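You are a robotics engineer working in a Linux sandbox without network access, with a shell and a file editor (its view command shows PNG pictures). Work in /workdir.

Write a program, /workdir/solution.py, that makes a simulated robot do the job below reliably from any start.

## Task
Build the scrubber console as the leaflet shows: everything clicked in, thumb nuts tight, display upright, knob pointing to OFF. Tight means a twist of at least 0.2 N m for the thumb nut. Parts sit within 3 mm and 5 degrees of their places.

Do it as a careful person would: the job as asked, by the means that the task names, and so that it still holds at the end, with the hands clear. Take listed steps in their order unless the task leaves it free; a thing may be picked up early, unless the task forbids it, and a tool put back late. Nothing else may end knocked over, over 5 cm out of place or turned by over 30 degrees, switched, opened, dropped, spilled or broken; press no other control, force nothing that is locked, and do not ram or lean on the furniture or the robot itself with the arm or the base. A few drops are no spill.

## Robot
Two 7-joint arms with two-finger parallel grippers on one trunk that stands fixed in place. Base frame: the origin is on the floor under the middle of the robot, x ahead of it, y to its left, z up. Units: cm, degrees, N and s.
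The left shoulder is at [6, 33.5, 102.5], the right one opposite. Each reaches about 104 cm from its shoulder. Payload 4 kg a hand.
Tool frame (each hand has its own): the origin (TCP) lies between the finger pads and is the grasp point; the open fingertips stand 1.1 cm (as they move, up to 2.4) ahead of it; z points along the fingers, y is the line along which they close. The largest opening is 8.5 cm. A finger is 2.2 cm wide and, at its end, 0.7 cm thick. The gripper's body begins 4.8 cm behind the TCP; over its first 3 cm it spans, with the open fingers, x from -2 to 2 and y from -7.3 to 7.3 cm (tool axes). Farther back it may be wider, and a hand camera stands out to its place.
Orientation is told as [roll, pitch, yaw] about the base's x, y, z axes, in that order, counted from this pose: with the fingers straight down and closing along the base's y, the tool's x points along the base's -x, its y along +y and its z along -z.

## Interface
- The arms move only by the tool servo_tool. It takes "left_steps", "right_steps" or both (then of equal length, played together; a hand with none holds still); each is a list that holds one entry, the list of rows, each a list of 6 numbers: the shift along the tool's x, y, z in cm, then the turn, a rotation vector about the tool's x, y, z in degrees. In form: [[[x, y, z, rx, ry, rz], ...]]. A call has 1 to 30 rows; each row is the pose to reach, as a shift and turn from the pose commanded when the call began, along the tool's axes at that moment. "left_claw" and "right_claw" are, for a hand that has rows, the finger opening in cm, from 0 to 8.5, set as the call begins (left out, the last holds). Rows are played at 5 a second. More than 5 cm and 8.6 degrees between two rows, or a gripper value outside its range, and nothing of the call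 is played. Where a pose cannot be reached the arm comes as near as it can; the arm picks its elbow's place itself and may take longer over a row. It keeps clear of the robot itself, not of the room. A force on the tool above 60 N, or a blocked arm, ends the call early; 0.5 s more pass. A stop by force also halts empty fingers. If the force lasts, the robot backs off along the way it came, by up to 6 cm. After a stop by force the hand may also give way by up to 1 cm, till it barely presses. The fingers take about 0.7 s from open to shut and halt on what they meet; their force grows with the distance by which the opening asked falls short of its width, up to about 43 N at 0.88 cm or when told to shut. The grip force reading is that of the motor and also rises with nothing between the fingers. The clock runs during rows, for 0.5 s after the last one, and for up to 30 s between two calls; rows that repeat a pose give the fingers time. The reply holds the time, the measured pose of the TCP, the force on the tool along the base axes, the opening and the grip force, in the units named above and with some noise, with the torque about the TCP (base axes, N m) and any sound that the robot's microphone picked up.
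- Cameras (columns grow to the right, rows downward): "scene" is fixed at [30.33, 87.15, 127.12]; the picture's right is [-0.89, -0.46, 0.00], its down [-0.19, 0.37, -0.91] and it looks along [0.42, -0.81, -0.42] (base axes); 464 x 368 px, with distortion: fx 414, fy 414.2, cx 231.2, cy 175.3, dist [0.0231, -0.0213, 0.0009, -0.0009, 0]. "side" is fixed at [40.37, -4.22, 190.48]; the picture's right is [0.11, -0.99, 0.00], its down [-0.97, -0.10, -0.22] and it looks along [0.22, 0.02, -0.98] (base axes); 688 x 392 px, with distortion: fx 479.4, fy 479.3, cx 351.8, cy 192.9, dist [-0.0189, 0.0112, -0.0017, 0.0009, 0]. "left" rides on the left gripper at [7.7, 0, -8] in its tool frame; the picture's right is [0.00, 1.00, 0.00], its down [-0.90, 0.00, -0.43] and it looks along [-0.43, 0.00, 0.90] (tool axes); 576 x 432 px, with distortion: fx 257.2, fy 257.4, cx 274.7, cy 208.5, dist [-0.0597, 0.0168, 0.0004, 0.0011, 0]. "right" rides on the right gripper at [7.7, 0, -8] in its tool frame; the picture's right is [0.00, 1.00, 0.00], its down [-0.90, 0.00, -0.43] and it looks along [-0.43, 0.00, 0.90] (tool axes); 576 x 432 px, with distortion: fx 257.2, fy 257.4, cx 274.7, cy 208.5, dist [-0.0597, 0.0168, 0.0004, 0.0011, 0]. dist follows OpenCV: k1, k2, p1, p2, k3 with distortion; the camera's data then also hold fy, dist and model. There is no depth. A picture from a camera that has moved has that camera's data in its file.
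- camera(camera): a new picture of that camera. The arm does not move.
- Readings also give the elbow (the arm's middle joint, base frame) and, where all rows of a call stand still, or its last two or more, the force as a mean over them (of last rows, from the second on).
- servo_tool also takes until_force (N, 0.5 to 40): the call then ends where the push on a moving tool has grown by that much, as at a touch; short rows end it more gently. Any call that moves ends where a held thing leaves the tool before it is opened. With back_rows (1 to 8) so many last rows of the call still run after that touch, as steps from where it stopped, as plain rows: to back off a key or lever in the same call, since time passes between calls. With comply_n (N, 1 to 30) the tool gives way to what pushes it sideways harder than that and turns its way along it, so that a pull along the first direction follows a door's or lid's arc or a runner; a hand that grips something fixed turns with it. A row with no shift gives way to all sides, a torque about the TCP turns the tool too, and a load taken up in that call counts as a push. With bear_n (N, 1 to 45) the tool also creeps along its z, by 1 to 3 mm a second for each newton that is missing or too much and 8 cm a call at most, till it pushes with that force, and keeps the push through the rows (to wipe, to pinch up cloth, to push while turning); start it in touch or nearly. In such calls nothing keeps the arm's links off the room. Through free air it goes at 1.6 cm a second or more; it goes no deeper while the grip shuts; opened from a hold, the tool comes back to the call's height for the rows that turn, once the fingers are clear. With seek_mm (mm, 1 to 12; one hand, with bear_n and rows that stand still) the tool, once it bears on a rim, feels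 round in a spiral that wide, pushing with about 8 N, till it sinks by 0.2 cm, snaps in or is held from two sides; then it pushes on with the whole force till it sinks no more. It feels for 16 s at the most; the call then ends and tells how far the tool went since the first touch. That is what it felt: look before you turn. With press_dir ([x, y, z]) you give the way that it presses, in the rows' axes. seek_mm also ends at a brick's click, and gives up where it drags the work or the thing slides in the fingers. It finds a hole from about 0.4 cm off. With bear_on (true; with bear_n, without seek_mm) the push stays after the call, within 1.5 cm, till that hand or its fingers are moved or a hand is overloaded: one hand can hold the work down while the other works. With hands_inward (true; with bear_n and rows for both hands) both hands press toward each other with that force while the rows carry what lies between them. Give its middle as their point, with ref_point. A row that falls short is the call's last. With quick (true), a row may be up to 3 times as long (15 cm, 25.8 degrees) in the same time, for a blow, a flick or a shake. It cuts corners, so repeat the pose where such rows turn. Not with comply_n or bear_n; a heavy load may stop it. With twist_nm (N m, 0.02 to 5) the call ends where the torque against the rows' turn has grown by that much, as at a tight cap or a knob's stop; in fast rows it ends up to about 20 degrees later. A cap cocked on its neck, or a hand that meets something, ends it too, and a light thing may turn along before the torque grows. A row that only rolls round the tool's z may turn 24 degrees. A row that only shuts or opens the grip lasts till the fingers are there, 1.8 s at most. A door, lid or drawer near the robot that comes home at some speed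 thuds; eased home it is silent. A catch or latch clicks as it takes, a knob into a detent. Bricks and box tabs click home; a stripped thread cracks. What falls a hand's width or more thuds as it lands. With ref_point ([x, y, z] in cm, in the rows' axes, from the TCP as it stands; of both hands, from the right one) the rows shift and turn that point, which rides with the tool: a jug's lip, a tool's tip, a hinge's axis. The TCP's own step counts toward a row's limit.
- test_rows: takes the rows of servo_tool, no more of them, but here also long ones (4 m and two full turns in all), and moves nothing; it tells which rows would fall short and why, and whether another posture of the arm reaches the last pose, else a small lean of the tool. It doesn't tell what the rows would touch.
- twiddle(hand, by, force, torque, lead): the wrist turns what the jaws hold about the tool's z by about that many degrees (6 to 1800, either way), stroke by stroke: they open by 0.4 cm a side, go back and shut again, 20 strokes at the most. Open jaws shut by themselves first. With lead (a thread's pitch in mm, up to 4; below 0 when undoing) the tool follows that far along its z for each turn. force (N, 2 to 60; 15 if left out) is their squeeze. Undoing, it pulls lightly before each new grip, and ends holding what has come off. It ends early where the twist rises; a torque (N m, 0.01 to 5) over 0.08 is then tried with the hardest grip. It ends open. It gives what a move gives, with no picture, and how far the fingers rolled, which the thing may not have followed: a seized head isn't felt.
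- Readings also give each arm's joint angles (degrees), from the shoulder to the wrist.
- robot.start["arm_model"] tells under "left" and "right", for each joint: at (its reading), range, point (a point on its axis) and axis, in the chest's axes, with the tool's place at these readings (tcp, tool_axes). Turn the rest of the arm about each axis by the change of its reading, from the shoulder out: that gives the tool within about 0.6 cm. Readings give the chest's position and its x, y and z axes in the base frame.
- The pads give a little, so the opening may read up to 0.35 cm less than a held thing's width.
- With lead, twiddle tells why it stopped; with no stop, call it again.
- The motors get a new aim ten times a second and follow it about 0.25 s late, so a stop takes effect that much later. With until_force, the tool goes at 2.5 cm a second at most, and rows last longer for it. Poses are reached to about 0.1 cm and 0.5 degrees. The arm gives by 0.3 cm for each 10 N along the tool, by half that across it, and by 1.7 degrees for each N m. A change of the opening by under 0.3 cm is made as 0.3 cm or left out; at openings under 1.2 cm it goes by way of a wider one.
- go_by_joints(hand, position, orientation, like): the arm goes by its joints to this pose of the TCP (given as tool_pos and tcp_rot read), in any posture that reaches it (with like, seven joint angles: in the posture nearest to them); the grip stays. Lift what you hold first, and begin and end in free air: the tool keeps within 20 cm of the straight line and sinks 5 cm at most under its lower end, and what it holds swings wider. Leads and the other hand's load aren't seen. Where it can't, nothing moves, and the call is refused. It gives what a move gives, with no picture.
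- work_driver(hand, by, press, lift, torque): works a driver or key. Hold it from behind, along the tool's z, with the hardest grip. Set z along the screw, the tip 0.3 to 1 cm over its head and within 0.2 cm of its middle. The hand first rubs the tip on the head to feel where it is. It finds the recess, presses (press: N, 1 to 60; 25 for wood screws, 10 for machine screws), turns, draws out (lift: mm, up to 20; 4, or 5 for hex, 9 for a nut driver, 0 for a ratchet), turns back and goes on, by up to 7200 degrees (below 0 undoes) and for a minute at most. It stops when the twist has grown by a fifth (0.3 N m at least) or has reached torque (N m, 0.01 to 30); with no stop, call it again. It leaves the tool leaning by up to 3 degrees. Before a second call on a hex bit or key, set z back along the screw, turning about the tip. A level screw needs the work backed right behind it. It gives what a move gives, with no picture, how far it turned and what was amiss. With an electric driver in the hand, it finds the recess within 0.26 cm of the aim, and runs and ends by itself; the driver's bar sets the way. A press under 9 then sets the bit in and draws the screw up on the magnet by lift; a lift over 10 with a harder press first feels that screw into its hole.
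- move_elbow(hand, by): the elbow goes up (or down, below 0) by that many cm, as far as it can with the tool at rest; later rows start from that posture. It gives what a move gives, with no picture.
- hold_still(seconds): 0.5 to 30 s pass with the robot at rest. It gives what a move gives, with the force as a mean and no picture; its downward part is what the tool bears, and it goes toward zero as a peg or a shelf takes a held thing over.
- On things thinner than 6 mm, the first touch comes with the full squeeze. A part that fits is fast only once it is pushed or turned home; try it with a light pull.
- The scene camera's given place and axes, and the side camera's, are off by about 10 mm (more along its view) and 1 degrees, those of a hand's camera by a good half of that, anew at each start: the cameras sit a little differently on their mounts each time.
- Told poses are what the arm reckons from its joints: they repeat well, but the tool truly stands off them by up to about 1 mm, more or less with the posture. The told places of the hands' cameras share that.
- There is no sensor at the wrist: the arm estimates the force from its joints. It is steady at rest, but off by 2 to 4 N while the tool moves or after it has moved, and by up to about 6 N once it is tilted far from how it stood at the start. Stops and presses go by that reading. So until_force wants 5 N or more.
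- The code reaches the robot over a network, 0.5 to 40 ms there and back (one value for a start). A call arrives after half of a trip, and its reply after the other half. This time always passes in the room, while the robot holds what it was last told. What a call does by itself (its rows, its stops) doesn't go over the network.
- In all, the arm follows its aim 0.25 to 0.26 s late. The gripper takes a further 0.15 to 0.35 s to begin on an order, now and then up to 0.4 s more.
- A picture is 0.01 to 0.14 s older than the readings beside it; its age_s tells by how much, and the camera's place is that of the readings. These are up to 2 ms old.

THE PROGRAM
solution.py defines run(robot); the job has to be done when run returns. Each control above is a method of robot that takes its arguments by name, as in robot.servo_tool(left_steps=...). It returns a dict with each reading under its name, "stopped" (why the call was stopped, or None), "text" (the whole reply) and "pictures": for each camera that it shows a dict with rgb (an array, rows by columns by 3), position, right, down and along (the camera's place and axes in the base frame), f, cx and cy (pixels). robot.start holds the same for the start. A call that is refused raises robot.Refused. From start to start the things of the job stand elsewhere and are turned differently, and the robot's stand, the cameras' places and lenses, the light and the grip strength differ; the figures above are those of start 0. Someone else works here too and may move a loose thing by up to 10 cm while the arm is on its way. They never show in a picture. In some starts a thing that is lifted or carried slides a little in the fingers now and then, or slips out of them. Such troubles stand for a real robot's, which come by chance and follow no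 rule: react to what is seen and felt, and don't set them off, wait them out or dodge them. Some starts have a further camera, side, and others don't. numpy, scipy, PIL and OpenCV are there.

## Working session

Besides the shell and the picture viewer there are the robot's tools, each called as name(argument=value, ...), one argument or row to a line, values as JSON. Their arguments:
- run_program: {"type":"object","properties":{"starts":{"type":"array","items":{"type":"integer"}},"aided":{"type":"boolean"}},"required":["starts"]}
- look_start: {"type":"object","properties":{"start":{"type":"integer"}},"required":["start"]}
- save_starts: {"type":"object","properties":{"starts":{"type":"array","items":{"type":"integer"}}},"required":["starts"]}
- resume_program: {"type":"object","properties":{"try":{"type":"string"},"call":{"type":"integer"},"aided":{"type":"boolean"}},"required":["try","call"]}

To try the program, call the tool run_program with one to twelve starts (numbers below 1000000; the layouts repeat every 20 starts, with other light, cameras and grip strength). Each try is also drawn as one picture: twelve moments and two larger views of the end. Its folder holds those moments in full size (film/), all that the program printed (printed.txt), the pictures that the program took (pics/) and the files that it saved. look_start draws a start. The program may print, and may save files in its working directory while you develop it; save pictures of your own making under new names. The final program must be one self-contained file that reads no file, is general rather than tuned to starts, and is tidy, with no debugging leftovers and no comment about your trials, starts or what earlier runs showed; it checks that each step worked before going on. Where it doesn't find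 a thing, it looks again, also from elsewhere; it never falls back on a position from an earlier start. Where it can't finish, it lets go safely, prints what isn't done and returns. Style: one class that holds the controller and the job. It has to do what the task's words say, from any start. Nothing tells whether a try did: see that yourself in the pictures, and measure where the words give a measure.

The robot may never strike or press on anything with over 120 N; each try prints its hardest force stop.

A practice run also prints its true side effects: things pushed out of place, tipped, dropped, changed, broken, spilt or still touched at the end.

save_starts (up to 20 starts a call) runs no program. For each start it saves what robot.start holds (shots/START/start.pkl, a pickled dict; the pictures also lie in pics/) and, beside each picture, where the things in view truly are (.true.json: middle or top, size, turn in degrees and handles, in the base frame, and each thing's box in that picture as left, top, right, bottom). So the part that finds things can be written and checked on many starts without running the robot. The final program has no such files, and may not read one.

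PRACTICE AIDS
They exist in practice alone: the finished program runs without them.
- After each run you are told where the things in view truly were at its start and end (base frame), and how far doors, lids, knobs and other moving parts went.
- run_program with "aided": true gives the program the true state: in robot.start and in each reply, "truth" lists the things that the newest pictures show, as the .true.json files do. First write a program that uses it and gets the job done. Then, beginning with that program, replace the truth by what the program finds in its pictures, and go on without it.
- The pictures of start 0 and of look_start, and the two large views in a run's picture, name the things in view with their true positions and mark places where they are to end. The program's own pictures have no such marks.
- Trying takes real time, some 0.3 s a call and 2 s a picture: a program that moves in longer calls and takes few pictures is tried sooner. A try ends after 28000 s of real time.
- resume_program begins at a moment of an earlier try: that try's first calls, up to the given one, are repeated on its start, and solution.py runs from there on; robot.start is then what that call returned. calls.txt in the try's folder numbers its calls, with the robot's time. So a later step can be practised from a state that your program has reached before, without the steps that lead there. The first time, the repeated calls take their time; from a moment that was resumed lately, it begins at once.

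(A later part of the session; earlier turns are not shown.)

```bash
cd /workdir && cat src/b_vision.py
```

```text
# ---------------------------------------------------------------- poses

def pose(position=(0, 0, 0), turn=(0, 0, 0)):
    """A pose from a position and a rotation vector in degrees."""
    result = np.eye(4)
    result[:3, :3] = Rotation.from_rotvec(turn, degrees=True).as_matrix()
    result[:3, 3] = position
    return result


def shifted(frame, shift):
    """The pose moved along the base axes."""
    return pose(shift) @ frame


def carry(frame, points):
    return np.asarray(points, float) @ frame[:3, :3].T + frame[:3, 3]


def inverse(frame):
    return np.linalg.inv(frame)


def turn_of(frame):
    return Rotation.from_matrix(frame[:3, :3]).as_rotvec(degrees=True)


def yaw_of(frame):
    return np.degrees(np.arctan2(frame[1, 0], frame[0, 0]))


def lean_of(frame):
    return np.degrees(np.arccos(np.clip(frame[2, 2], -1, 1)))


def wrap(angle, period=360):
    return (angle + period / 2) % period - period / 2


def apart(one, other):
    """The distance between two points, as seen from above."""
    return np.linalg.norm(one[:2] - other[:2])


def between(start, goal, step, turn):
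    """The poses after the start on the straight way to the goal, at most step and turn apart."""
    change = inverse(start) @ goal
    shift, swing = change[:3, 3], turn_of(change)
    count = int(max(np.linalg.norm(shift) / step, np.linalg.norm(swing) / turn)) + 1
    return [start @ pose(shift * share, swing * share) for share in np.arange(1, count + 1) / count]


def beside(points, outline):
    """How far points lie outside an outline; below 0 inside it."""
    over = abs(points[:, :2] - outline.centre) - outline.half
    return np.linalg.norm(np.maximum(over, 0), axis=1) + np.minimum(over.max(1), 0) - outline.r


def blocks_near(points, things, distance):
    """The blocks of those (solid, pose) pairs that may be near some points, each with the points in its frame."""
    for shape, frame in things:
        local = carry(inverse(frame), points)
        if np.linalg.norm(local[:, :2], axis=1).min() < distance + shape.radius:
            yield from ((b, local) for b in shape.blocks if b.z1 > b.z0)


def gaps(points, things, limit=1.0):
    """The least distance from some points to each block within a limit; it counts as filled down to the bench."""
    result = [limit]
    for b, local in blocks_near(points, things, limit):
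        both = np.c_[beside(local, b.outline), local[:, 2] - b.z1]
        result.append((np.linalg.norm(np.maximum(both, 0), axis=1) + np.minimum(both.max(1), 0)).min())
    return np.array(result)


def crowding(points, things):
    """A measure of how close some points come to the things, which grows steeply where they touch."""
    room = gaps(points, things)
    return np.sum(20 * np.maximum(0.15 - room, 0) + 3 * np.maximum(0.9 - room, 0))


def rise(points, things, margin, floor=BENCH_Z):
    """How far some points must go up to be over the floor and over all that lies within margin under them."""
    return max([floor - points[:, 2].min()] + [b.z1 - local[beside(local, b.outline) < margin, 2].min(initial=np.inf)
                                               for b, local in blocks_near(points, things, margin)])


# ---------------------------------------------------------------- pictures

def make_view(picture, correction):
    """A picture with its camera's pose, its colours scaled so that the bench has its usual one.

    The bench is told by its mild green, which outlasts a warm or cold cast. No colour shows brighter than the ceiling.
    """
    told = np.eye(4)
    told[:3, :3] = Rotation.from_matrix(np.array([picture[k] for k in ('right', 'down', 'along')]).T).as_matrix()
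    told[:3, 3] = picture['position']
    rgb, gain = picture['rgb'].astype(np.float32), np.ones(3, np.float32)
    r, g, b = cv2.blur(rgb, (4, 4))[::4, ::4].reshape(-1, 3).T
    bench = (g * g > 1.2 * r * b) & (g * g < 1.75 * r * b) & (g > 0.9 * r) & (g > 0.5 * np.percentile(g, 90))
    if bench.mean() > 0.02:
        gain *= np.array(COLOURS['bench']) / [np.median(c[bench]) for c in (r, g, b)]
    lens = np.array([[picture['f'], 0, picture['cx']], [0, picture.get('fy', picture['f']), picture['cy']], [0, 0, 1]])
    return Record(rgb=cv2.GaussianBlur(rgb * gain, (0, 0), 0.6), ceiling=255 * gain, told=told, frame=told @ correction,
                  lens=lens, dist=np.array(picture.get('dist', np.zeros(5)), float), shape=rgb.shape[:2],
                  hidden=np.zeros(rgb.shape[:2], np.uint8), misfits={})


def project(view, points, frame=None):
    """The pixels of points given in the base frame, as seen from the view's pose or another."""
    frame = view.frame if frame is None else frame
    local = (np.reshape(points, (-1, 3)) - frame[:3, 3]) @ frame[:3, :3]
    x, y = np.clip(local[:, :2] / np.maximum(local[:, 2:], 0.5), -3, 3).T
    k1, k2, p1, p2, k3 = view.dist
    r2 = np.minimum(x * x + y * y, 3)
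    gain = 1 + r2 * (k1 + r2 * (k2 + r2 * k3))
    bent = np.c_[x * gain + 2 * p1 * x * y + p2 * (r2 + 2 * x * x), y * gain + p1 * (r2 + 2 * y * y) + 2 * p2 * x * y]
    return bent * np.diag(view.lens)[:2] + view.lens[:2, 2]


def back_project(view, pixel, z):
    """The point at height z that a pixel shows."""
    x, y = cv2.undistortPoints(np.array([[pixel]], float), view.lens, view.dist)[0, 0]
    ray = view.frame[:3, :3] @ (x, y, 1)
    return view.frame[:3, 3] + ray * (z - view.frame[2, 3]) / min(ray[2], -0.05)


def pixels_per_cm(view, point):
    return view.lens[0, 0] / max(carry(inverse(view.frame), point)[2], 3)


def misfit(view, colour):
    """How far each pixel is from a colour under any usual shading: 0 fits, 1 is another colour."""
    if colour not in view.misfits:
        tint = np.array(COLOURS[colour], np.float32)
        low, high = {'bench': (0.55, 1.15), 'white': (0.85, 1.3), 'screen': (0.85, 1.3), 'chrome': (0.45, 1.3),
                     'dark': (0.0, 2.2), 'black': (0.3, 1.5), 'slate': (0.55, 1.5), 'rim': (0.45, 1.2),
                     'grey': (0.55, 1.12), 'steel': (0.25, 1.9)}.get(colour, (0.5, 1.25))
        shade = np.clip(view.rgb @ (tint / (tint @ tint)), low, high)
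        off = np.linalg.norm(view.rgb - np.minimum(shade[..., None] * tint, view.ceiling), axis=2)
        room = np.linalg.norm(view.rgb, axis=2) * {'bench': 0.09, 'steel': 0.06}.get(colour, 0.2) + 6
        view.misfits[colour] = np.minimum(off / room, 1)
    return view.misfits[colour]


def sharpness(view):
    """How much of an edge each pixel lies on, from 0 to 1."""
    if 'edges' not in view.misfits:
        slopes = np.dstack([cv2.Scharr(view.rgb, -1, *way) / 32 for way in ((1, 0), (0, 1))])
        slope = np.linalg.norm(slopes, axis=2) / (np.linalg.norm(view.rgb, axis=2) + 40)
        view.misfits['edges'] = np.tanh(cv2.GaussianBlur(slope, (0, 0), 0.5) / 0.05)
    return view.misfits['edges']


def fill(image, pixels, value):
    cv2.fillConvexPoly(image, cv2.convexHull(np.round(pixels * 16).astype(np.int32)), int(value), shift=4)


def draw(view, shape, frame, corner=(0, 0), size=None, zoom=1.0):
    """A picture of a solid: 0 beside it, 2 i + 1 on the side of its block i and 2 i + 2 on an end of that."""
    image = np.zeros(view.shape if size is None else size, np.uint8)
    eye = carry(inverse(frame), view.frame[:3, 3])[2]
    order = list(enumerate(shape.blocks))
    if eye < shape.size[2]:
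        order.sort(key=lambda item: -abs(np.clip(eye, item[1].z0, item[1].z1) - eye))
    for i, b in order:
        foot, top = np.split((project(view, carry(frame, np.r_[b.foot, b.top])) - corner) * zoom, 2)
        if b.z1 > b.z0:
            fill(image, np.r_[foot, top], 2 * i + 1)
        if eye > b.z1 > 0:
            fill(image, top, 2 * i + 2)
        elif eye < b.z0 and (b.z1 > b.z0 or b.z0 == 0):
            fill(image, foot, 2 * i + 2)
    return image


def cut(image, corner, size):
    """A part of an image, with zeros where it reaches over the border."""
    move = np.float32([[1, 0, -corner[0]], [0, 1, -corner[1]]])
    return cv2.warpAffine(image, move, (int(size[1]), int(size[0])), flags=cv2.INTER_NEAREST)


def grow(mask, by):
    return cv2.dilate(mask.astype(np.uint8), cv2.getStructuringElement(cv2.MORPH_ELLIPSE, (2 * int(by) + 1,) * 2)) > 0


def unexplained(view, things):
    """Each pixel's misfit to what it should show: the bench, or the last of the (solid, pose) pairs over it."""
    colours, image = list(COLOURS), np.zeros(view.shape, int)
    for shape, frame in things:
        labels = draw(view, shape, frame)
        table = np.array([0] + [colours.index(b.colour) for b in shape.blocks for _ in range(2)])
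        image = np.where(labels > 0, table[labels], image)
    return np.min([np.where(grow(image == i, 2), misfit(view, colours[i]), 1) for i in np.unique(image)], axis=0)


def middle_of(shape, frame):
    return carry(frame, (0, 0, shape.size[2] / 2))


def match(view, shape, frames, behind, leeway, edge_weight=0):
    """How well each of the given poses of a solid fits, once it is shifted sideways by up to leeway.

    Behind is each pixel's misfit to what would be seen without the solid. Each result tells the
    pose, the area that it explains, and the shares that fit, that lie clear around it and are seen.
    """
    scale = pixels_per_cm(view, middle_of(shape, frames[0]))
    step = max(1, int(shape.radius * scale / 40))
    pad = int(leeway * scale / step) + 1
    outline = np.vstack([project(view, carry(f, shape.corners)) for f in frames])
    corner = np.floor(outline.min(0)).astype(int) - 8
    size = (np.ceil(outline.max(0) + 8 - corner)[::-1] // step + 1).astype(int)
    if max(size) > 400:
        return []
    wide = (size + 2 * pad) * step

    def window(image):
        return cv2.resize(cut(image * (view.hidden == 0), corner - pad * step, wide), tuple(wide[::-1] // step),
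                          interpolation=cv2.INTER_AREA)
    grid = [fft.next_fast_len(int(n), real=True) for n in size + 2 * pad]
    spectra = {c: fft.rfft2(window(behind - misfit(view, c)), grid) for c in {b.colour for b in shape.blocks}}
    masks = {c: np.array([0] + [b.colour == c for b in shape.blocks for _ in range(2)], np.float32) for c in spectra}
    windows = window(np.ones_like(behind)), window(1 - behind)
    edges = fft.rfft2(window(edge_weight * scale / step * (sharpness(view) - 0.5)), grid) if edge_weight else None
    results = []
    for frame in frames:
        image = draw(view, shape, frame, corner + (step - 1) / 2, size, 1 / step)
        total = sum(spectra[c] * fft.rfft2(masks[c][image], grid).conj() for c in spectra)
        if edge_weight:
            lines = cv2.morphologyEx(image, cv2.MORPH_GRADIENT, cv2.getStructuringElement(cv2.MORPH_CROSS, (3, 3))) > 0
            total += edges * fft.rfft2(lines.astype(np.float32), grid).conj()
        total = fft.irfft2(total, grid)
        _, top, _, (u, v) = cv2.minMaxLoc(total[:2 * pad + 1, :2 * pad + 1])
        seen, clear = (w[v:v + size[0], u:u + size[1]] for w in windows)
        body, middle = image > 0, middle_of(shape, frame)
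        halo = grow(body, 0.45 * scale / step + 1) & ~grow(body, 0.1 * scale / step + 1)
        shift = back_project(view, project(view, middle)[0] + (np.array([u, v]) - pad) * step, middle[2]) - middle
        results.append(Record(frame=shifted(frame, shift), area=top * (step / scale) ** 2,
                              fit=top / max(seen[body].sum(), 1), clear=clear[halo].sum() / max(seen[halo].sum(), 1),
                              seen=seen[body].sum() / max(body.sum(), 1)))
    return results


def best(matches):
    return max(matches, key=lambda m: m.area, default=None)


def patches(view, shape, colours, behind, z):
    """Points at height z where enough of some colours is seen to be a solid, the best first."""
    mask = (np.min([misfit(view, c) for c in colours], axis=0) < behind - 0.3) & (view.hidden == 0)
    width = np.sqrt(shape.size[0] * shape.size[1]) * view.lens[0, 0] / max(view.frame[2, 3] - z, 8)
    step = max(1, int(width / 10))
    share = cv2.resize(mask.astype(np.float32), None, fx=1 / step, fy=1 / step, interpolation=cv2.INTER_AREA)
    share = cv2.GaussianBlur(share, (0, 0), 0.4 * width / step, borderType=cv2.BORDER_CONSTANT)
    peaks = np.argwhere((share == cv2.dilate(share, np.ones((5, 5)))) & (share > 0.12))
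    points = [back_project(view, (np.array([u, v]) + 0.5) * step, z)
              for v, u in sorted(peaks, key=lambda at: -share[tuple(at)])]
    far = BENCH_X[1] if shape.radius > 9 else LEAFLET_X
    return [p for p in points if BENCH_X[0] < p[0] < far and abs(p[1]) < BENCH_Y]


def hide(view, shape, frame, margin=3):
    view.hidden |= grow(draw(view, shape, frame), margin).astype(np.uint8)


def follow_pointer(view, frame):
    """The pose of a knob-sized part, turned so that its y runs along the red mark on its top; None if it has none."""
    shape = SOLIDS['knob']
    rows, columns = np.nonzero(grow(draw(view, shape, frame) == 0, 1) == 0)
    r, g, b = view.rgb[rows, columns].T
    redness = np.maximum(r - np.maximum(g, b) - 15, 0) * (g < 0.93 * view.ceiling[1])
    top = carry(frame, (0, 0, shape.size[2]))
    if redness.sum() < 1.5 * pixels_per_cm(view, top) ** 2 or np.count_nonzero(redness) < 3:
        return None
    pixels = np.c_[columns, rows][redness > 0]
    mark = carry(inverse(frame), [back_project(view, pixel, top[2]) for pixel in pixels])[:, :2]
    along = np.linalg.eigh(np.cov(mark.T, aweights=redness[redness > 0]))[1][:, 1]
    x, y = along * np.sign(along @ mark.mean(0))
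    return frame @ pose(turn=(0, 0, np.degrees(np.arctan2(-x, y))))


def candidates(view, kind, behind):
    """Where a part of this kind may stand on the bench in a view."""
    shape = SOLIDS[kind]
    large = shape.radius > 4
    yaws = [0] if kind == 'knob' else np.arange(0, shape.symmetry or 1, 6 if large else 12)
    found = []
    for x, y, _ in patches(view, shape, [shape.colour], behind, BENCH_Z + 0.8 * shape.size[2])[:2 if large else 8]:
        frames = [pose((x, y, BENCH_Z), (0, 0, yaw)) for yaw in yaws]
        m = best(match(view, shape, frames, behind, 1.0 + 0.25 * shape.radius))
        if m is None or m.seen < 0.55 or m.fit < (0.45 if kind == 'relay' else 0.25) or m.clear < 0.65:
            continue
        if kind in ('knob', 'white button'):
            pointed = follow_pointer(view, m.frame)
            if (pointed is None) == (kind == 'knob'):
                continue
            m.frame = m.frame if pointed is None else pointed
        found.append(Record(kind=kind, score=m.fit * m.clear * m.seen, **vars(m)))
    return found


def overlap(one, other):
    """Whether two sightings claim the same piece of the bench."""
    small, large = sorted((one, other), key=lambda part: SOLIDS[part.kind].radius)
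    return gaps(small.frame[None, :3, 3], [(SOLIDS[large.kind], large.frame)]).min() < 0.4


def vacant(view, part):
    """Whether a view shows bare bench where a part was seen before."""
    body = (draw(view, SOLIDS[part.kind], part.frame) > 0) & (view.hidden == 0)
    return body.sum() > 150 and misfit(view, 'bench')[body].mean() < 0.35


def spot(view, kinds, known):
    """The parts of these kinds that stand on the bench in a view.

    The large ones are masked off for the small: where they are found, or else where they were known to be.
    """
    behind = misfit(view, 'bench')
    view = Record(**{**vars(view), 'hidden': view.hidden.copy()})
    found = []
    for group in (['fascia'], ['board'], ['display'], [kind for kind in SOLIDS if SOLIDS[kind].radius < 4]):
        options = [m for kind in group if kind in kinds for m in candidates(view, kind, behind)]
        for m in sorted(options, key=lambda m: -m.area * m.clear):
            if not any(overlap(m, other) for other in found):
                found.append(m)
                hide(view, SOLIDS[m.kind], m.frame)
        for part in known:
            if group == [part.kind] and part.kind not in [m.kind for m in found]:
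                hide(view, SOLIDS[part.kind], part.frame, 6)
    return found


def fallen_poses(shape, point, step):
    """The ways in which a small part may lie after a fall, with its middle at a point; it is upright in the first."""
    if shape.blocks[0].outline.r:
        leans = [(lean, 0, 0) for lean in (0, 36, 72, 90, 125, 180)]
    else:
        leans = [(0, 0, 0), (180, 0, 0), (90, 0, 0), (0, 90, 0) if shape.symmetry < 360 else (-90, 0, 0)]
    frames = []
    for lean in leans:
        period = shape.symmetry if lean[0] in (0, 180) and not lean[1] else 360
        frames += [pose(point, (0, 0, yaw)) @ pose(turn=lean) @ pose((0, 0, -shape.size[2] / 2))
                   for yaw in np.arange(0, period or 1, step)]
    return frames


def strays(view, shape, behind, points):
    """Near which of some points a view shows a small part, however it lies; the likeliest first."""
    found = [best(match(view, shape, fallen_poses(shape, point, 30), behind, 1.5)) for point in points]
    found = [m for m in found if m and m.seen > 0.5 and m.fit > 0.2 and m.clear > 0.4]
    return [middle_of(shape, m.frame) for m in sorted(found, key=lambda m: -m.area * m.clear)]


def examine(views, behinds, shape, point):
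    """How a small part near a point lies, as some views show it together, and how well that fits."""
    for step, leeway in ((30, 2.5), (10, 1.0)):
        frames = fallen_poses(shape, point, step)
        results = [match(view, shape, frames, behind, leeway, 0.2) for view, behind in zip(views, behinds)]
        matches = max(zip(*results), key=lambda way: sum(m.area for m in way) * (1 + 0.03 * (lean_of(way[0].frame) < 1)))
        rows, sides = [0.1 * np.eye(3)], [0.1 * point]
        for view, m in zip(views, matches):
            ray = middle_of(shape, m.frame) - view.frame[:3, 3]
            rows.append((np.eye(3) - np.outer(ray, ray) / (ray @ ray)) * max(m.area, 0))
            sides.append(rows[-1] @ view.frame[:3, 3])
        point = np.linalg.lstsq(np.vstack(rows), np.concatenate(sides), rcond=None)[0]
    frame = matches[0].frame
    return shifted(frame, point - middle_of(shape, frame)), np.median([m.fit for m in matches])


def find_edges(view, shape, frame, camera, reach):
    """For each sharp edge point of a solid that is in sight, where the picture shows that edge."""
    view = Record(**{**vars(view), 'frame': camera})
    points = carry(frame, shape.points)
    at = project(view, points)
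    along = project(view, points + 0.01 * np.cross((0, 0, 1), shape.normals) @ frame[:3, :3].T) - at
    normal = along[:, ::-1] * (1, -1) / (np.linalg.norm(along, axis=1, keepdims=True) + 1e-9)
    normal *= np.sign(np.sum((project(view, points + 0.01 * shape.normals @ frame[:3, :3].T) - at) * normal, 1))[:, None]

    def sample(image, offsets, way=cv2.INTER_NEAREST, zoom=1, border=0):
        where = ((at[:, None] + np.asarray(offsets)[None, :, None] * normal[:, None]) * zoom).astype(np.float32)
        return cv2.remap(image, where[..., 0], where[..., 1], way, borderValue=border)
    inner, outer = sample(draw(view, shape, frame, size=np.array(view.shape) * 2, zoom=2), (-1, 1), zoom=2).T.astype(int)
    visible = ((inner - 1) // 2 == shape.owner) & (outer < inner)
    visible &= sample(view.hidden, (-2, 0, 2), border=1).max(1) == 0

    offsets = np.arange(-reach - 1, reach + 1.01, 0.25)
    profile = sample(view.rgb, offsets, cv2.INTER_CUBIC)
    tints = np.minimum([(0, 0, 0)] + [np.array(COLOURS[b.colour]) * k for b in shape.blocks for k in (0.6, 1)], view.ceiling)
    contrast = np.where(outer[:, None] > 0, tints[outer], profile[:, -4:].mean(1)) - tints[inner]
    visible &= np.linalg.norm(contrast, axis=1) > 25
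    contrast /= np.linalg.norm(contrast, axis=1, keepdims=True) + 1e-9
    level = np.einsum('nsc,nc->ns', profile, contrast)
    slope, offsets = level[:, 4:] - level[:, :-4], offsets[2:-2]
    peak = (slope[:, 1:-1] >= slope[:, :-2]) & (slope[:, 1:-1] >= slope[:, 2:])
    k = np.argmax(peak * slope[:, 1:-1] * np.exp(-0.5 * (offsets[1:-1] / reach) ** 2), axis=1) + 1
    a, b, c = (slope[np.arange(len(k)), k + i] for i in (-1, 0, 1))
    found = visible & (b >= a) & (b >= c) & (b > 5)
    offset = offsets[k] + 0.125 * (a - c) / np.minimum(a - 2 * b + c, -1e-6)
    return Record(points=shape.points[found], pixels=(at + offset[:, None] * normal)[found], normals=normal[found],
                  expected=visible.sum())


def fit_edges(views, shape, place, spread, reaches):
    """Least squares fit of a solid's edges to some views.

    Place(x, view) gives the poses of the solid and the camera for the unknowns x, which are
    expected within spread of 0. Returns x and the share of the edges that lie where they should.
    """
    spread = np.asarray(spread, float)
    x = np.zeros(len(spread))
    for reach in reaches:
        edges = [find_edges(view, shape, *place(x, view), reach) for view in views]

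        def misses(at):
            rows = []
            for view, e in zip(views, edges):
                frame, camera = place(at, view)
                rows.append(np.sum((project(view, carry(frame, e.points), camera) - e.pixels) * e.normals, 1))
            return np.concatenate(rows)
        miss = misses(x)
        slopes = np.array([(misses(x + d) - miss) * 1e3 for d in np.diag(spread) * 1e-3]).T
        step = np.zeros(len(x))
        for width in (1.0, 0.6, 0.35, 0.25):
            weights = 1 / (1 + ((miss + slopes @ step) / (width * reach)) ** 2)
            weighted = slopes.T * weights
            step = -np.linalg.solve(weighted @ slopes + np.eye(len(x)), weighted @ miss + x / spread)
        x = x + step * spread
    return x, np.sum(abs(misses(x)) < 0.8) / max(sum(e.expected for e in edges), 12)


def edge_reaches(shape):
    """How many pixels away to look for a solid's edges, round by round."""
    return (5, 3, 2, 1.5) if shape.radius > 4 else (3, 2, 1.5)


def refine(view, shape, frame, spread, reaches=(3, 2, 1.5), axes=None):
    """A solid's pose corrected by its edges, within spread along and about its own or the given axes."""
    pivot = pose(carry(frame, (0, 0, shape.size[2])))
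    pivot[:3, :3] = (frame if axes is None else axes)[:3, :3]
    local = inverse(pivot) @ frame

    def place(x, seen):
        return pivot @ pose(x[:3], x[3:]) @ local, seen.frame
    x, share = fit_edges([view], shape, place, spread, reaches)
    frame = place(x, view)[0]
    pointed = follow_pointer(view, frame) if shape is SOLIDS['knob'] else None
    return frame if pointed is None else pointed, share


def find_plate(view, shape, behind):
    """The pose of the board or the fascia, which may lean on something after a fall, and how well that fits."""
    leans = [(0, 0, 0)] + [(20 * i, 20 * j, 0) for i, j in ((1, 0), (-1, 0), (0, 1), (0, -1))]
    options = []
    for z in (BENCH_Z + 1.5, BENCH_Z + 5):
        for point in patches(view, shape, [shape.colour], behind, z)[:2]:
            for lean in leans:
                frames = [pose(point, (0, 0, yaw)) @ pose(turn=lean) for yaw in range(-150, -29, 6)]
                options.append(best(match(view, shape, frames, behind, 0.4 * shape.radius)))
    fits = [refine(view, shape, m.frame, (1, 1, 2, 10, 10, 4), (12, 9, 6, 4, 3, 2, 1.5))
            for m in sorted((m for m in options if m and m.seen > 0.6), key=lambda m: -m.area)[:10]]
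    return max(fits, key=lambda fit: fit[1], default=(None, 0))


def find_housing(view):
    """The housing's pose as one view shows it, or None. It may seem too near or too far to a camera that sits amiss."""
    shape, behind = SOLIDS['housing'], misfit(view, 'bench')
    options = [best(match(view, shape, [pose((x, y, z), (0, 0, yaw)) for yaw in range(-135, -44, 3)], behind, 4))
               for x, y, _ in patches(view, shape, ['slate'], behind, BENCH_Z + RIM_Z)[:2]
               for z in BENCH_Z + np.arange(-2.4, 2.5, 1.2)]
    fits = [refine(view, shape, m.frame, (1, 1, 1, 1, 1, 2), (10, 7, 5, 3, 2)) for m in options if m]
    frame, share = max(fits, key=lambda fit: fit[1], default=(None, 0))
    return frame if share > 0.7 else None


def calibrate(views, sightings):
    """The camera's error on its mount and the housing's pose, from its poses as some views show it."""
    shape, level = SOLIDS['housing'], pose((*sightings[0][:2, 3], BENCH_Z + 0.07), (0, 0, yaw_of(sightings[0])))
    spread = np.array([0.5, 0.5, 1.0] + [0.7] * 3 + [1, 1, 0.02, 0.03, 0.03, 2])

    def place(x, view):
        return level @ pose(x[6:9], x[9:]), view.told @ pose(x[:3], x[3:6])

    def disagreement(x):
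        rows = [0.1 * x / spread]
        for view, sighting in zip(views, sightings):
            housing, camera = place(x, view)
            seen = camera @ inverse(view.frame) @ sighting
            rows.append((carry(seen, shape.corners[:8]) - carry(housing, shape.corners[:8])).ravel())
        return np.concatenate(rows)
    rough = least_squares(disagreement, np.zeros(12)).x
    x, share = fit_edges(views, shape, lambda x, view: place(rough + x, view), 0.6 * spread, (7, 5, 3, 2, 1.5, 1.5))
    x += rough
    return pose(x[:3], x[3:6]), level @ pose(x[6:9], x[9:]), share


# ---------------------------------------------------------------- the gripper

CAMERA_ON_TOOL = np.array([[0, -0.902, -0.432, 7.7], [1, 0, 0, 0], [0, -0.432, 0.902, -8.0], [0, 0, 0, 1]])
WRIST_BACK, ARM_LENGTH = 31.0, 73.5


def fingertip(width):
    """How far the fingertips stand ahead of the TCP at an opening."""
    return np.sqrt(5.68 ** 2 - (width / 2 - 0.544) ** 2) - 3.2


def gripper_boxes(width):
    """The gripper as convex pieces, each the corners of two rectangles in the tool's frame."""
    tip, y = fingertip(width), width / 2
    finger = [(tip, 1.1, y, y + 0.75), (tip - 2.2, 1.1, y, y + 1.2), (tip - 3.8, 1.1, y, y + 2.0)]
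    links = [(tip - 3.8, 2.0, y, y + 2.4), (tip - 5.0, 2.0, y, y + 3.2), (-8.0, 2.0, 0.5, 6.9)]
    pieces = [[(x * w, side * b, z) for z, w, *bounds in pair for x in (-1, 1) for b in bounds]
              for side in (-1, 1) for chain in (finger, links) for pair in zip(chain, chain[1:])]
    palm = [(x * w, b * h, z) for z, w, h in ((-4.8, 2.0, 2.0), (-8.0, 3.8, 3.8)) for x in (-1, 1) for b in (-1, 1)]
    return np.array(pieces + [palm])


def gripper_mask(view, width, margin):
    tool = view.told @ inverse(CAMERA_ON_TOOL)
    mask = np.zeros(view.shape, np.uint8)
    for piece in gripper_boxes(width):
        fill(mask, project(view, carry(tool, piece)), 1)
    return grow(mask, margin).astype(np.uint8)


def gripper_points(width):
    """Points all over the gripper, its camera and the wrist, in the tool's frame."""
    camera = carry(CAMERA_ON_TOOL, [(x, y, z) for z in (0.2, -3.6) for x in (-1.9, 1.9) for y in (-1.9, 1.9)])
    wrist = np.array([(x, y, z) for z in (-9.0, -18.0) for x in (-4.2, 4.2) for y in (-4.2, 4.2)])
    grids = [zoom_array(piece.reshape(2, 2, 2, 3), (3, 2.5, 1.5, 1), order=1)
             for piece in (*gripper_boxes(width), camera, wrist)]
    return np.reshape(grids, (-1, 3))


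def attitude(heading, tilt):
    """The tool with its fingers down and tilted towards the heading, its camera on that side."""
    return pose(turn=(0, 0, heading)) @ pose(turn=(0, -tilt, 0)) @ np.diag([1.0, -1, -1, 1])


def tilt_of(tool):
    return np.degrees(np.arcsin(tool[2, 0]))


def route(start, goal):
    """The corners of a way between two poses of the tool. A steep tilt changes on the spot, lest the wrist wind up."""
    return [start, *[end @ pose(turn=(0, 25 - tilt_of(end), 0)) for end in (start, goal) if tilt_of(end) > 42], goal]


def grip_pose(grip, heading, tilt):
    """The tool's pose in a part's frame. The tilted pads hold the part close to their lowest corner."""
    corner = pose((-1.1, 0, fingertip(grip.width)))
    return pose(turn=(0, 0, 90 + heading)) @ shifted(attitude(0, tilt), (-grip.ahead, 0, grip.low)) @ inverse(corner)
```

```bash
cd /workdir && sed -n 1,430p src/c_job.py
```

```text
# ---------------------------------------------------------------- the job

def grip(width, low, ahead=0.4, headings=range(-90, 91, 10)):
    """A part is gripped where it has this width, from one of the headings.

    The pads' lowest corner is then low over the part's foot and ahead behind its middle.
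    """
    return Record(width=width, low=low, ahead=ahead, headings=headings)


def task(kind, carrier, at, z, entry, hold, rests=None):
    """One part to fit. Its seat is at (at, z) on the carrier, and its guide begins entry above that.

    It clicks into the seat, or else the hand leaves it when it rests no higher than this above the seat.
    """
    return Record(kind=kind, shape=SOLIDS[kind], carrier=carrier, seat=pose((*at, z)), entry=entry, grip=hold,
                  rests=rests, origin=None, frame=None, done=False)


def leaflet():
    tasks = [task('board', 'housing', (0, 0), BOSS_Z, 1.2, grip(3.42, 1.0, 0.7, [0]), rests=0.35)]
    tasks += [task('relay', 'board', at, 0.5, 0.8, grip(2.8, 1.05, 0.6, (-90, 0, 90))) for at in SOCKETS]
    tasks += [task(colour + ' fuse', 'board', at, 0.5, 0.8, grip(2.2, 1.05, 0.6, [0])) for colour, at in HOLDERS.items()]
    tasks += [task('fascia', 'housing', (0, 0), RIM_Z, 1.6, grip(4.2, 0.72, 0.25), rests=0.4)]
    tasks += [task('nut', 'fascia', at, PLATE, 1.0, grip(2.7, 0.4), rests=0.78) for at in STUDS]
    tasks += [task(colour + ' lens', 'fascia', at, -0.6, 1.2, grip(2.1, 1.35)) for colour, at in LENS_HOLES.items()]
    tasks += [task('display', 'fascia', WINDOW, -0.4, 1.0, grip(3.4, 1.15, 0.0, (-90, 90)), rests=0.78)]
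    tasks += [task(colour + ' button', 'fascia', at, -0.6, 1.2, grip(2.9, 1.35)) for colour, at in BUTTON_HOLES.items()]
    tasks += [task('knob', 'fascia', SHAFT, 0.78, 1.22, grip(3.0, 0.4))]
    tasks += [task('stop button', 'fascia', COLLAR, -0.2, 1.9, grip(3.8, 2.5))]
    return tasks


SIDES = {'left': 1, 'right': -1}
OPEN, SPARE = 8.5, 1.0
NUT_TURNS, NUT_PITCH, NUT_TWIST = 6, 0.1, 0.22
LOOK_TILT, TRAVEL_Z, CARRY_STEP = 25.5, 87.5, 2.2
TILTS = range(-30, 61, 10)
SURVEY = ((56, 12, 104), (56, 36, 104), (76, 38, 104))
REACH, OUT_OF_REACH = ARM_LENGTH - 1.0, 1000
UP = np.array([0, 0, 1.0])


def toppled(part):
    """Whether a part is the display and lies on its long side, where no grip can turn it upright."""
    return part.kind == 'display' and abs(part.frame[2, 1]) > 0.7


class Setback(Exception):
    """A step that went wrong."""


class ConsoleBuilder:
    """The controller and the job.

    A loose part is 'standing' on the bench, 'unsure' once something may have upset it, and 'fallen'
    when a close look has shown that it does not stand free.
    """

    def __init__(self, robot):
        self.robot, self.reading = robot, robot.start
        chest, axes = (np.array(robot.start[key]) for key in ('chest position', 'chest axes'))
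        self.shoulder = {hand: chest + robot.start['arm_model'][hand]['point'][1] @ axes for hand in SIDES}
        self.mount = {hand: np.eye(4) for hand in SIDES}
        self.aim = {hand: self.tool(hand) for hand in SIDES}
        self.posture = {}
        self.housing = {}
        self.tasks = leaflet()
        self.loose = []
        self.busy = None
        self.held = None
        self.tried = []
        self.lost_at = None
        self.upset = False
        self.clicked = False

    # ------------------------------------------------------------ moving

    def tool(self, hand):
        frame = pose(self.reading[hand + '_tool_pos'])
        frame[:3, :3] = Rotation.from_euler('xyz', self.reading[hand + '_tcp_rot'], degrees=True).as_matrix()
        return frame @ np.diag([-1.0, 1, -1, 1])

    def width(self, hand):
        return self.reading[hand + '_width']

    def play(self, hand, path, opening=None, **options):
        """Takes the tool through the poses of a path; tells whether it got to the end without a stop."""
        if opening is not None:
            options[hand + '_claw'] = float(opening)
        while path:
            steps = [inverse(self.aim[hand]) @ frame for frame in path[:30]]
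            turns = [np.linalg.norm(turn_of(step)) for step in steps]
            count = next((i for i, turn in enumerate(turns) if turn > 160), len(steps))
            rows = [np.r_[step[:3, 3], turn_of(step)].tolist() for step in steps[:count]]
            self.reading = self.robot.servo_tool(**{hand + '_steps': [rows]}, **options)
            self.clicked |= any(word in self.reading['text'] for word in ('snap', 'click'))
            stopped = self.reading['stopped'] or ('out of reach' if 'out of reach' in self.reading['text'] else None)
            self.aim[hand] = self.tool(hand) if stopped else path[count - 1]
            if self.held and ('left the tool' in (stopped or '') or self.width(hand) < self.held.width - 0.7):
                self.lost_at = (self.tool(hand) @ self.held.hold)[:3, 3]
                self.release(hand)
                raise Setback('it has slipped out of the fingers')
            if stopped:
                return False
            path = path[count:]
        return True

    def move(self, hand, *goals, step=4.5, turn=7.5, rest=1, **options):
        """Moves along straight lines through the goals, and then rests for some rows."""
        path = [self.aim[hand]]
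        for goal in goals:
            path += between(path[-1], goal, step, turn)
        return self.play(hand, path[1:] + path[-1:] * rest, **options)

    def set_fingers(self, hand, opening):
        self.play(hand, [self.aim[hand]], opening)

    def slack(self, hand, tool):
        """How much further the arm could stretch than this pose asks."""
        reach = REACH - 0.05 * max(0, -tilt_of(tool))
        return reach - np.linalg.norm(carry(tool, (0, 0, -WRIST_BACK)) - self.shoulder[hand])

    def within_reach(self, hand, tool):
        """The pose, drawn back towards the shoulder if it is too far out."""
        back = (self.shoulder[hand] - tool[:3, 3]) * (1, 1, 0)
        return shifted(tool, back / np.linalg.norm(back) * max(0, -1.1 * self.slack(hand, tool)))

    def at_height(self, hand, tool, z):
        return self.within_reach(hand, shifted(tool, UP * (z - tool[2, 3])))

    def glide(self, hand, *goals, **options):
        """Moves through free air, and mends the reckoning of the commanded pose; friction hides small errors."""
        arrived = self.move(hand, *goals, rest=2, **options)
        error = inverse(self.aim[hand]) @ self.tool(hand)
        share = 0.3 if np.linalg.norm(error[:3, 3]) < 0.15 else 1.0
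        self.aim[hand] = self.aim[hand] @ pose(share * error[:3, 3], share * turn_of(error))
        if not arrived:
            raise Setback(f'the {hand} hand was stopped on its way: {self.reading["stopped"] or "out of reach"}')

    def travel(self, hand, goal, **options):
        """Takes an empty hand up, across and down to a pose, once the other is out of the way."""
        if self.busy not in (None, hand):
            self.park(self.busy)
        self.busy = hand
        if self.reading[hand + '_joint angles'][5] < -45 and tilt_of(self.aim[hand]) < 42:
            self.unwind(hand)
        ways = [self.at_height(hand, way, TRAVEL_Z) if way[2, 3] < TRAVEL_Z else way for way in route(self.aim[hand], goal)]
        self.glide(hand, *ways, goal, **options)

    def unwind(self, hand):
        """Brings an arm whose wrist has flipped over back to its usual posture."""
        for z in (90, 96, 102):
            self.move(hand, self.at_height(hand, self.aim[hand], z))
        self.reading = self.robot.go_by_joints(hand=hand, **self.posture[hand])
        self.aim[hand] = self.tool(hand)

    def bring(self, hand, goal):
        """Carries the held part to a pose of the tool, a little above all that lies on the way."""
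        here, things = self.aim[hand], self.obstacles(hand)
        points = np.r_[gripper_points(self.held.width), carry(self.held.hold, SOLIDS[self.held.part.kind].hull)]
        corners = route(here, goal)
        path = [here] + [tool for leg in zip(corners, corners[1:]) for tool in between(*leg, CARRY_STEP, 7.5)]
        heights = [tool[2, 3] + rise(carry(tool, points), things, 2.5, BENCH_Z + 2.0) + 1.2 for tool in path]
        heights[0], heights[-1] = max(heights[0], here[2, 3] + 1.5), max(heights[-1], goal[2, 3])
        heights = np.minimum(np.maximum.accumulate(heights), np.maximum.accumulate(heights[::-1])[::-1])
        lift_off = between(here, shifted(here, UP * 1.2), 0.5, 7.5)
        self.glide(hand, *lift_off, *[self.at_height(hand, *way) for way in zip(path, heights)], goal, step=CARRY_STEP)

    def park(self, hand):
        self.busy = None
        self.travel(hand, shifted(attitude(0, LOOK_TILT), (50, 45 * SIDES[hand], 100)))
        self.busy = None

    def turn_hands_out(self):
        """Turns both hands so that their cameras face away from the robot."""
        for hand, side in SIDES.items():
            way = side * np.sign(self.reading[hand + '_joint angles'][6])
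            self.move(hand, *[shifted(attitude(180 + turn * way, 0), (50, 40 * side, 102)) for turn in (60, 180)])
            self.posture[hand] = {name: self.reading[f'{hand}_{key}'] for name, key in
                                  (('position', 'tool_pos'), ('orientation', 'tcp_rot'), ('like', 'joint angles'))}

    # ------------------------------------------------------------ looking

    def look(self, hand):
        view = make_view(self.robot.camera(camera=hand)['pictures'][hand], self.mount[hand])
        view.hidden = gripper_mask(view, self.width(hand), 3 if hand in self.housing else 16)
        return view

    def look_from(self, hand, x, y, z, heading=0, tilt=LOOK_TILT):
        """A view with the camera at a place; y and the heading are mirrored for the right hand."""
        side = SIDES[hand]
        tool = shifted(attitude(heading * side, tilt) @ pose(-CAMERA_ON_TOOL[:3, 3]), (x, y * side, z))
        tool = self.within_reach(hand, tool)
        if hand in self.housing:
            tool = shifted(tool, UP * max(0, rise(carry(tool, gripper_points(OPEN)), self.obstacles(hand), 2) + 2))
        self.travel(hand, tool, opening=OPEN)
        return self.look(hand)

    def look_at(self, hand, point, place):
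        """A view of a point from a place."""
        tilt = LOOK_TILT + np.degrees(np.arctan2(point[0] - place[0], place[2] - point[2]))
        return self.look_from(hand, place[0], place[1] * SIDES[hand], place[2], 0, np.clip(tilt, 5, 32))

    def inspect(self, hand):
        """A view of the console from above."""
        return self.look_from(hand, 75, 0, 99, -15)

    def find_bearings(self, hand):
        """Finds the housing and, from it, how this hand's camera truly sits."""
        views, sightings = [], []
        for place in ((73, 0, 100, 10), (76, 3, 96, -70), (66, 3, 104, -20, 45), (78, 6, 99, -25, 12),
                      (72, 8, 108, 0), (74, -4, 104, -40, 35), (68, 0, 110, 20, 30)):
            view = self.look_from(hand, *place)
            sighting = find_housing(view)
            if sighting is not None:
                views.append(view)
                sightings.append(sighting)
            if len(views) >= 4:
                mount, housing, share = calibrate(views, sightings)
                if share > 0.8:
                    self.mount[hand], self.housing[hand] = mount, housing
                    return
        raise Setback('the housing is not found')

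    def follow_housing(self, hand):
        """Measures the housing anew, since it has a little play in its jig."""
        kind = 'fascia' if 'fascia' in [t.kind for t in self.tasks if t.done] else 'housing'
        before = self.carrier_frame(hand, kind)
        frame, share = refine(self.inspect(hand), SOLIDS[kind], before, (0.2, 0.2, 0.02, 0.02, 0.02, 0.5))
        if share > 0.6:
            self.housing = {side: frame @ inverse(before) @ self.housing[side] for side in SIDES}

    def carrier_frame(self, hand, kind):
        if kind == 'housing':
            return self.housing[hand]
        return self.housing[hand] @ next(t.frame for t in self.tasks if t.kind == kind)

    def console(self, hand):
        """The jig, the housing and what is fitted so far, as (solid, pose) pairs from the bottom up."""
        housing = self.housing[hand]
        fitted = [(t.shape, housing @ t.frame) for t in self.tasks if t.frame is not None]
        inside = [t.kind for t in self.tasks].index('fascia')
        return [(JIG, housing), *fitted[:inside], (WALLS, housing), *fitted[inside:]]

    def obstacles(self, hand, but=None):
        return self.console(hand) + [(SOLIDS[part.kind], part.frame) for part in self.loose if part is not but]

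    def off_console(self, point):
        """How far a point lies outside the housing; below 0 inside it."""
        return beside(carry(inverse(self.housing['left']), [point]), SOLIDS['housing'].blocks[0].outline)[0]

    # ------------------------------------------------------------ finding a part

    def notice(self, hand, view):
        """Notes the parts on the bench in a view in place of what was known of them, and returns them."""
        view = Record(**{**vars(view), 'hidden': view.hidden.copy()})
        for thing in self.console(hand):
            hide(view, *thing)
        known = [part for part in self.loose if not vacant(view, part)]
        found = spot(view, [t.kind for t in self.tasks if t.frame is None], known)
        for new in found:
            near = 0.8 + 0.15 * SOLIDS[new.kind].radius
            unmoved = any(apart(old.frame[:, 3], new.frame[:, 3]) < near for old in self.known(new.kind, 'standing'))
            new.state = 'standing' if unmoved or not self.upset else 'unsure'
        self.loose = found + [part for part in known if not any(overlap(part, new) for new in found)]
        return found

    def known(self, kind, state):
        return [part for part in self.loose if part.kind == kind and part.state == state]

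    def forget(self, part):
        self.loose = [other for other in self.loose if other is not part]

    def doubt(self, part):
        """Keeps no more of a part than its place, till it is looked at again."""
        shape = SOLIDS[part.kind]
        if lean_of(part.frame) > 30:
            part.frame = pose(middle_of(shape, part.frame) - UP * shape.size[2] / 2)
        part.state, self.upset = 'unsure', True

    def astray(self, kind):
        """Whether a part of this kind is neither fitted nor known to stand on the bench."""
        return len(self.known(kind, 'standing')) < sum(t.kind == kind and t.frame is None for t in self.tasks)

    def strangeness(self, hand, view, kind):
        """Each pixel's misfit to all that is accounted for while a part of this kind is sought."""
        parts = [part for part in self.loose if part.state == 'standing' or (part.kind != kind and self.astray(part.kind))]
        return unexplained(view, self.console(hand) + [(SOLIDS[part.kind], part.frame) for part in parts])

    def suspects(self, hand, view, kind):
        """The points on the bench or the console where a view may show a part of this kind, however it lies."""
        shape, behind = SOLIDS[kind], self.strangeness(hand, view, kind)
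        if kind in PLATES:
            return patches(view, shape, [shape.colour], behind, BENCH_Z + 3)[:2]
        deck = max(frame[2, 3] + PLATE for thing, frame in self.console(hand) if thing.radius > 9)
        colours = {b.colour for b in shape.blocks}
        points = [point for level in (BENCH_Z, deck) for point in patches(view, shape, colours, behind, level + 1.2)[:8]
                  if (self.off_console(point) < 0) == (level == deck)]
        return strays(view, shape, behind, points)[:2]

    def study(self, kind, point):
        """Takes a close look at what lies at a point, as a part of this kind; its score tells how well that fits."""
        hand, shape = 'left' if point[1] > 0 else 'right', SOLIDS[kind]
        if kind in PLATES:
            view = self.look_at(hand, point, (point[0] - 4, point[1], 104))
            frame, share = find_plate(view, shape, self.strangeness(hand, view, kind))
            return Record(kind=kind, frame=frame, state='fallen', score=share - 0.1)
        away = (point - self.housing[hand][:3, 3]) * (1, 1, 0)
        distance = self.off_console(point)
        middle = point + away * (-0.5 if distance < 0 else max(0, 6 - distance) / np.linalg.norm(away))
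        views = [self.look_at(hand, point, middle + offset) for offset in ((6, 0, 17), (-4, 7, 17), (-4, -7, 17))]
        frame, fit = examine(views, [self.strangeness(hand, view, kind) for view in views], shape, point)
        things = self.console(hand) + [(SOLIDS[p.kind], p.frame) for p in self.loose if p.kind in PLATES]
        sunk = rise(carry(frame, shape.hull), things, -0.25)
        frame = shifted(frame, UP * np.clip(sunk, -0.6, 0.6))
        free = gaps(carry(frame, shape.corners), things, 2).min() > 1.5 and frame[2, 3] < BENCH_Z + 0.3
        standing = free and lean_of(frame) < 10 and abs(self.askew(shape, frame)) < 65
        return Record(kind=kind, frame=frame, state='standing' if standing else 'fallen', score=fit - 0.3 * max(0, sunk - 0.7))

    def accept(self, part):
        """Notes a part that was studied, in place of what was unsure there."""
        middle, near = middle_of(SOLIDS[part.kind], part.frame), SOLIDS[part.kind].radius + 1
        self.loose = [part] + [other for other in self.loose
                               if other.state == 'standing' or apart(other.frame[:, 3], middle) > near]

    def lookouts(self):
        """Ever more views, first of the place where a part was lost."""
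        if self.lost_at is not None:
            x, y, _ = self.lost_at
            hand = 'left' if y > 0 else 'right'
            yield hand, self.look_from(hand, x - 5, abs(y), 100)
            yield hand, self.inspect(hand)
        for places in (SURVEY, ((66, 0, 108), (54, 54, 104), (74, 54, 104), (82, 20, 102))):
            for hand, place in product(sorted(SIDES, key=lambda side: side != self.busy), places):
                yield hand, self.look_from(hand, *place)

    def locate(self, kind):
        """A loose part of this kind; if one has gone astray, then that one. A poor likeness is the last resort."""
        lookouts, studied, likenesses = self.lookouts(), [], []
        points = [self.lost_at] if kind in PLATES and self.lost_at is not None else []
        while self.astray(kind) and not self.known(kind, 'fallen'):
            points += [middle_of(SOLIDS[kind], part.frame) for part in self.known(kind, 'unsure')]
            point = next((p for p in points if all(apart(p, other) > 2.5 for other in studied)), None)
            if point is not None:
                studied.append(point)
                likenesses.append(self.study(kind, point))
                if likenesses[-1].score > 0.55:
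                    self.accept(likenesses.pop())
                continue
            hand, view = next(lookouts, (None, None))
            if view is None:
                for part in sorted(likenesses, key=lambda part: part.score)[-1:]:
                    if part.score > 0.35:
                        self.accept(part)
                break
            self.notice(hand, view)
            points = self.suspects(hand, view, kind)
        parts = self.known(kind, 'fallen') or self.known(kind, 'standing')
        if not parts:
            raise Setback('it is not found')
        return max(parts, key=lambda part: part.score)

    # ------------------------------------------------------------ planning

    def askew(self, shape, frame):
        """How far an upright part is turned from the way it will sit, as far as that shows."""
        return wrap(yaw_of(frame) - yaw_of(self.housing['left']), shape.symmetry) if shape.symmetry else 0

    def square_up(self, part):
        """Turns a standing part's frame, as far as the part looks the same, towards the way it will sit."""
        yaw = yaw_of(self.housing['left']) + self.askew(SOLIDS[part.kind], part.frame)
        part.frame = pose(part.frame[:3, 3], (0, 0, yaw))

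    def cost(self, hand, tool, points, things):
        """How poor a pose of the tool is to work in. What was tried before is poorer."""
        slack = min(self.slack(hand, shifted(tool, UP * z)) for z in (0, 4))
        if not 0 < slack < 43:
            return OUT_OF_REACH + abs(slack)
        outward = tool[:2, 3] - self.shoulder[hand][:2]
        aside = wrap(yaw_of(tool) - np.degrees(np.arctan2(outward[1], outward[0])))
        across = max(0, -SIDES[hand] * tool[1, 3] - 20)
        repeats = sum(apart(tool[:, 3], old[:, 3]) < 1.5 and np.trace(tool[:3, :3].T @ old[:3, :3]) > 2.9 for old in self.tried)
        strain = 0.5 * max(0, 1.5 - slack) + (aside / 80) ** 2 + (across / 6) ** 2
        return crowding(carry(tool, points), things) + strain + 2 * repeats

    def plan_fitting(self, hand, task, hold):
        """The best way for a part that is held like this to come to its seat: its cost and its pose on the seat."""
        seat = self.carrier_frame(hand, task.carrier) @ task.seat
        if task.kind == 'display':
            ways = [(0.1 * lean, pose((0, 0, 0.7), (lean, 0, 0)) @ pose((0, 0, -0.5))) for lean in range(11)]
        elif task.shape.symmetry:
            ways = [(0, np.eye(4))]
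        else:
            ways = [(0, pose(turn=(0, 0, heading - yaw_of(seat @ inverse(hold))))) for heading in range(-80, 81, 10)]
        points, things = gripper_points(task.grip.width + SPARE), self.console(hand)
        return min(((extra + self.cost(hand, seat @ way @ inverse(hold), points, things), way) for extra, way in ways),
                   key=lambda option: option[0])

    def cheapest(self, options):
        cost, *choice = min(options, key=lambda option: option[0], default=[OUT_OF_REACH])
        if cost >= OUT_OF_REACH:
            raise Setback('it is out of reach')
        return choice

    def plan_grasp(self, task, part):
        """The hand for a part, and its pose in the part's frame."""
        points, options = gripper_points(task.grip.width + SPARE), []
        for hand, tilt in product(SIDES, range(12, 41, 4)):
            things, fitting = self.obstacles(hand, but=part), None
            for heading in task.grip.headings:
                grasp = grip_pose(task.grip, heading, tilt)
                if fitting is None or task.shape.symmetry:
                    fitting = self.plan_fitting(hand, task, inverse(grasp))[0]
                if fitting < OUT_OF_REACH:
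                    cost = fitting + self.cost(hand, part.frame @ grasp, points, things)
                    options.append((cost + ((tilt - 18) / 16) ** 2 + 0.2 * (hand != self.busy), hand, grasp))
        return self.cheapest(options)

    def pinches(self, part):
        """The ways to pinch a small part however it lies: by its faces, or askew to them so that it will swing round."""
        shape, turned = SOLIDS[part.kind], part.frame[:3, :3]
        sides = [pose(turn=(0, 0, spin))[:3, 0] for spin in range(0, 360, 15 if shape.blocks[0].outline.r else 90)]
        axes, found = sorted(sides + [UP, -UP], key=lambda axis: abs(turned[2] @ axis)), []
        for spare, skew, axis in product((1.4, 0.7), (0, -20, 20, -40, 40), axes):
            x, y, z = turned @ axis
            heading = wrap(np.degrees(np.arctan2(x, -y)) + skew)
            opening = np.ptp(shape.corners @ turned.T @ attitude(heading, 0)[:3, 1]) + spare
```

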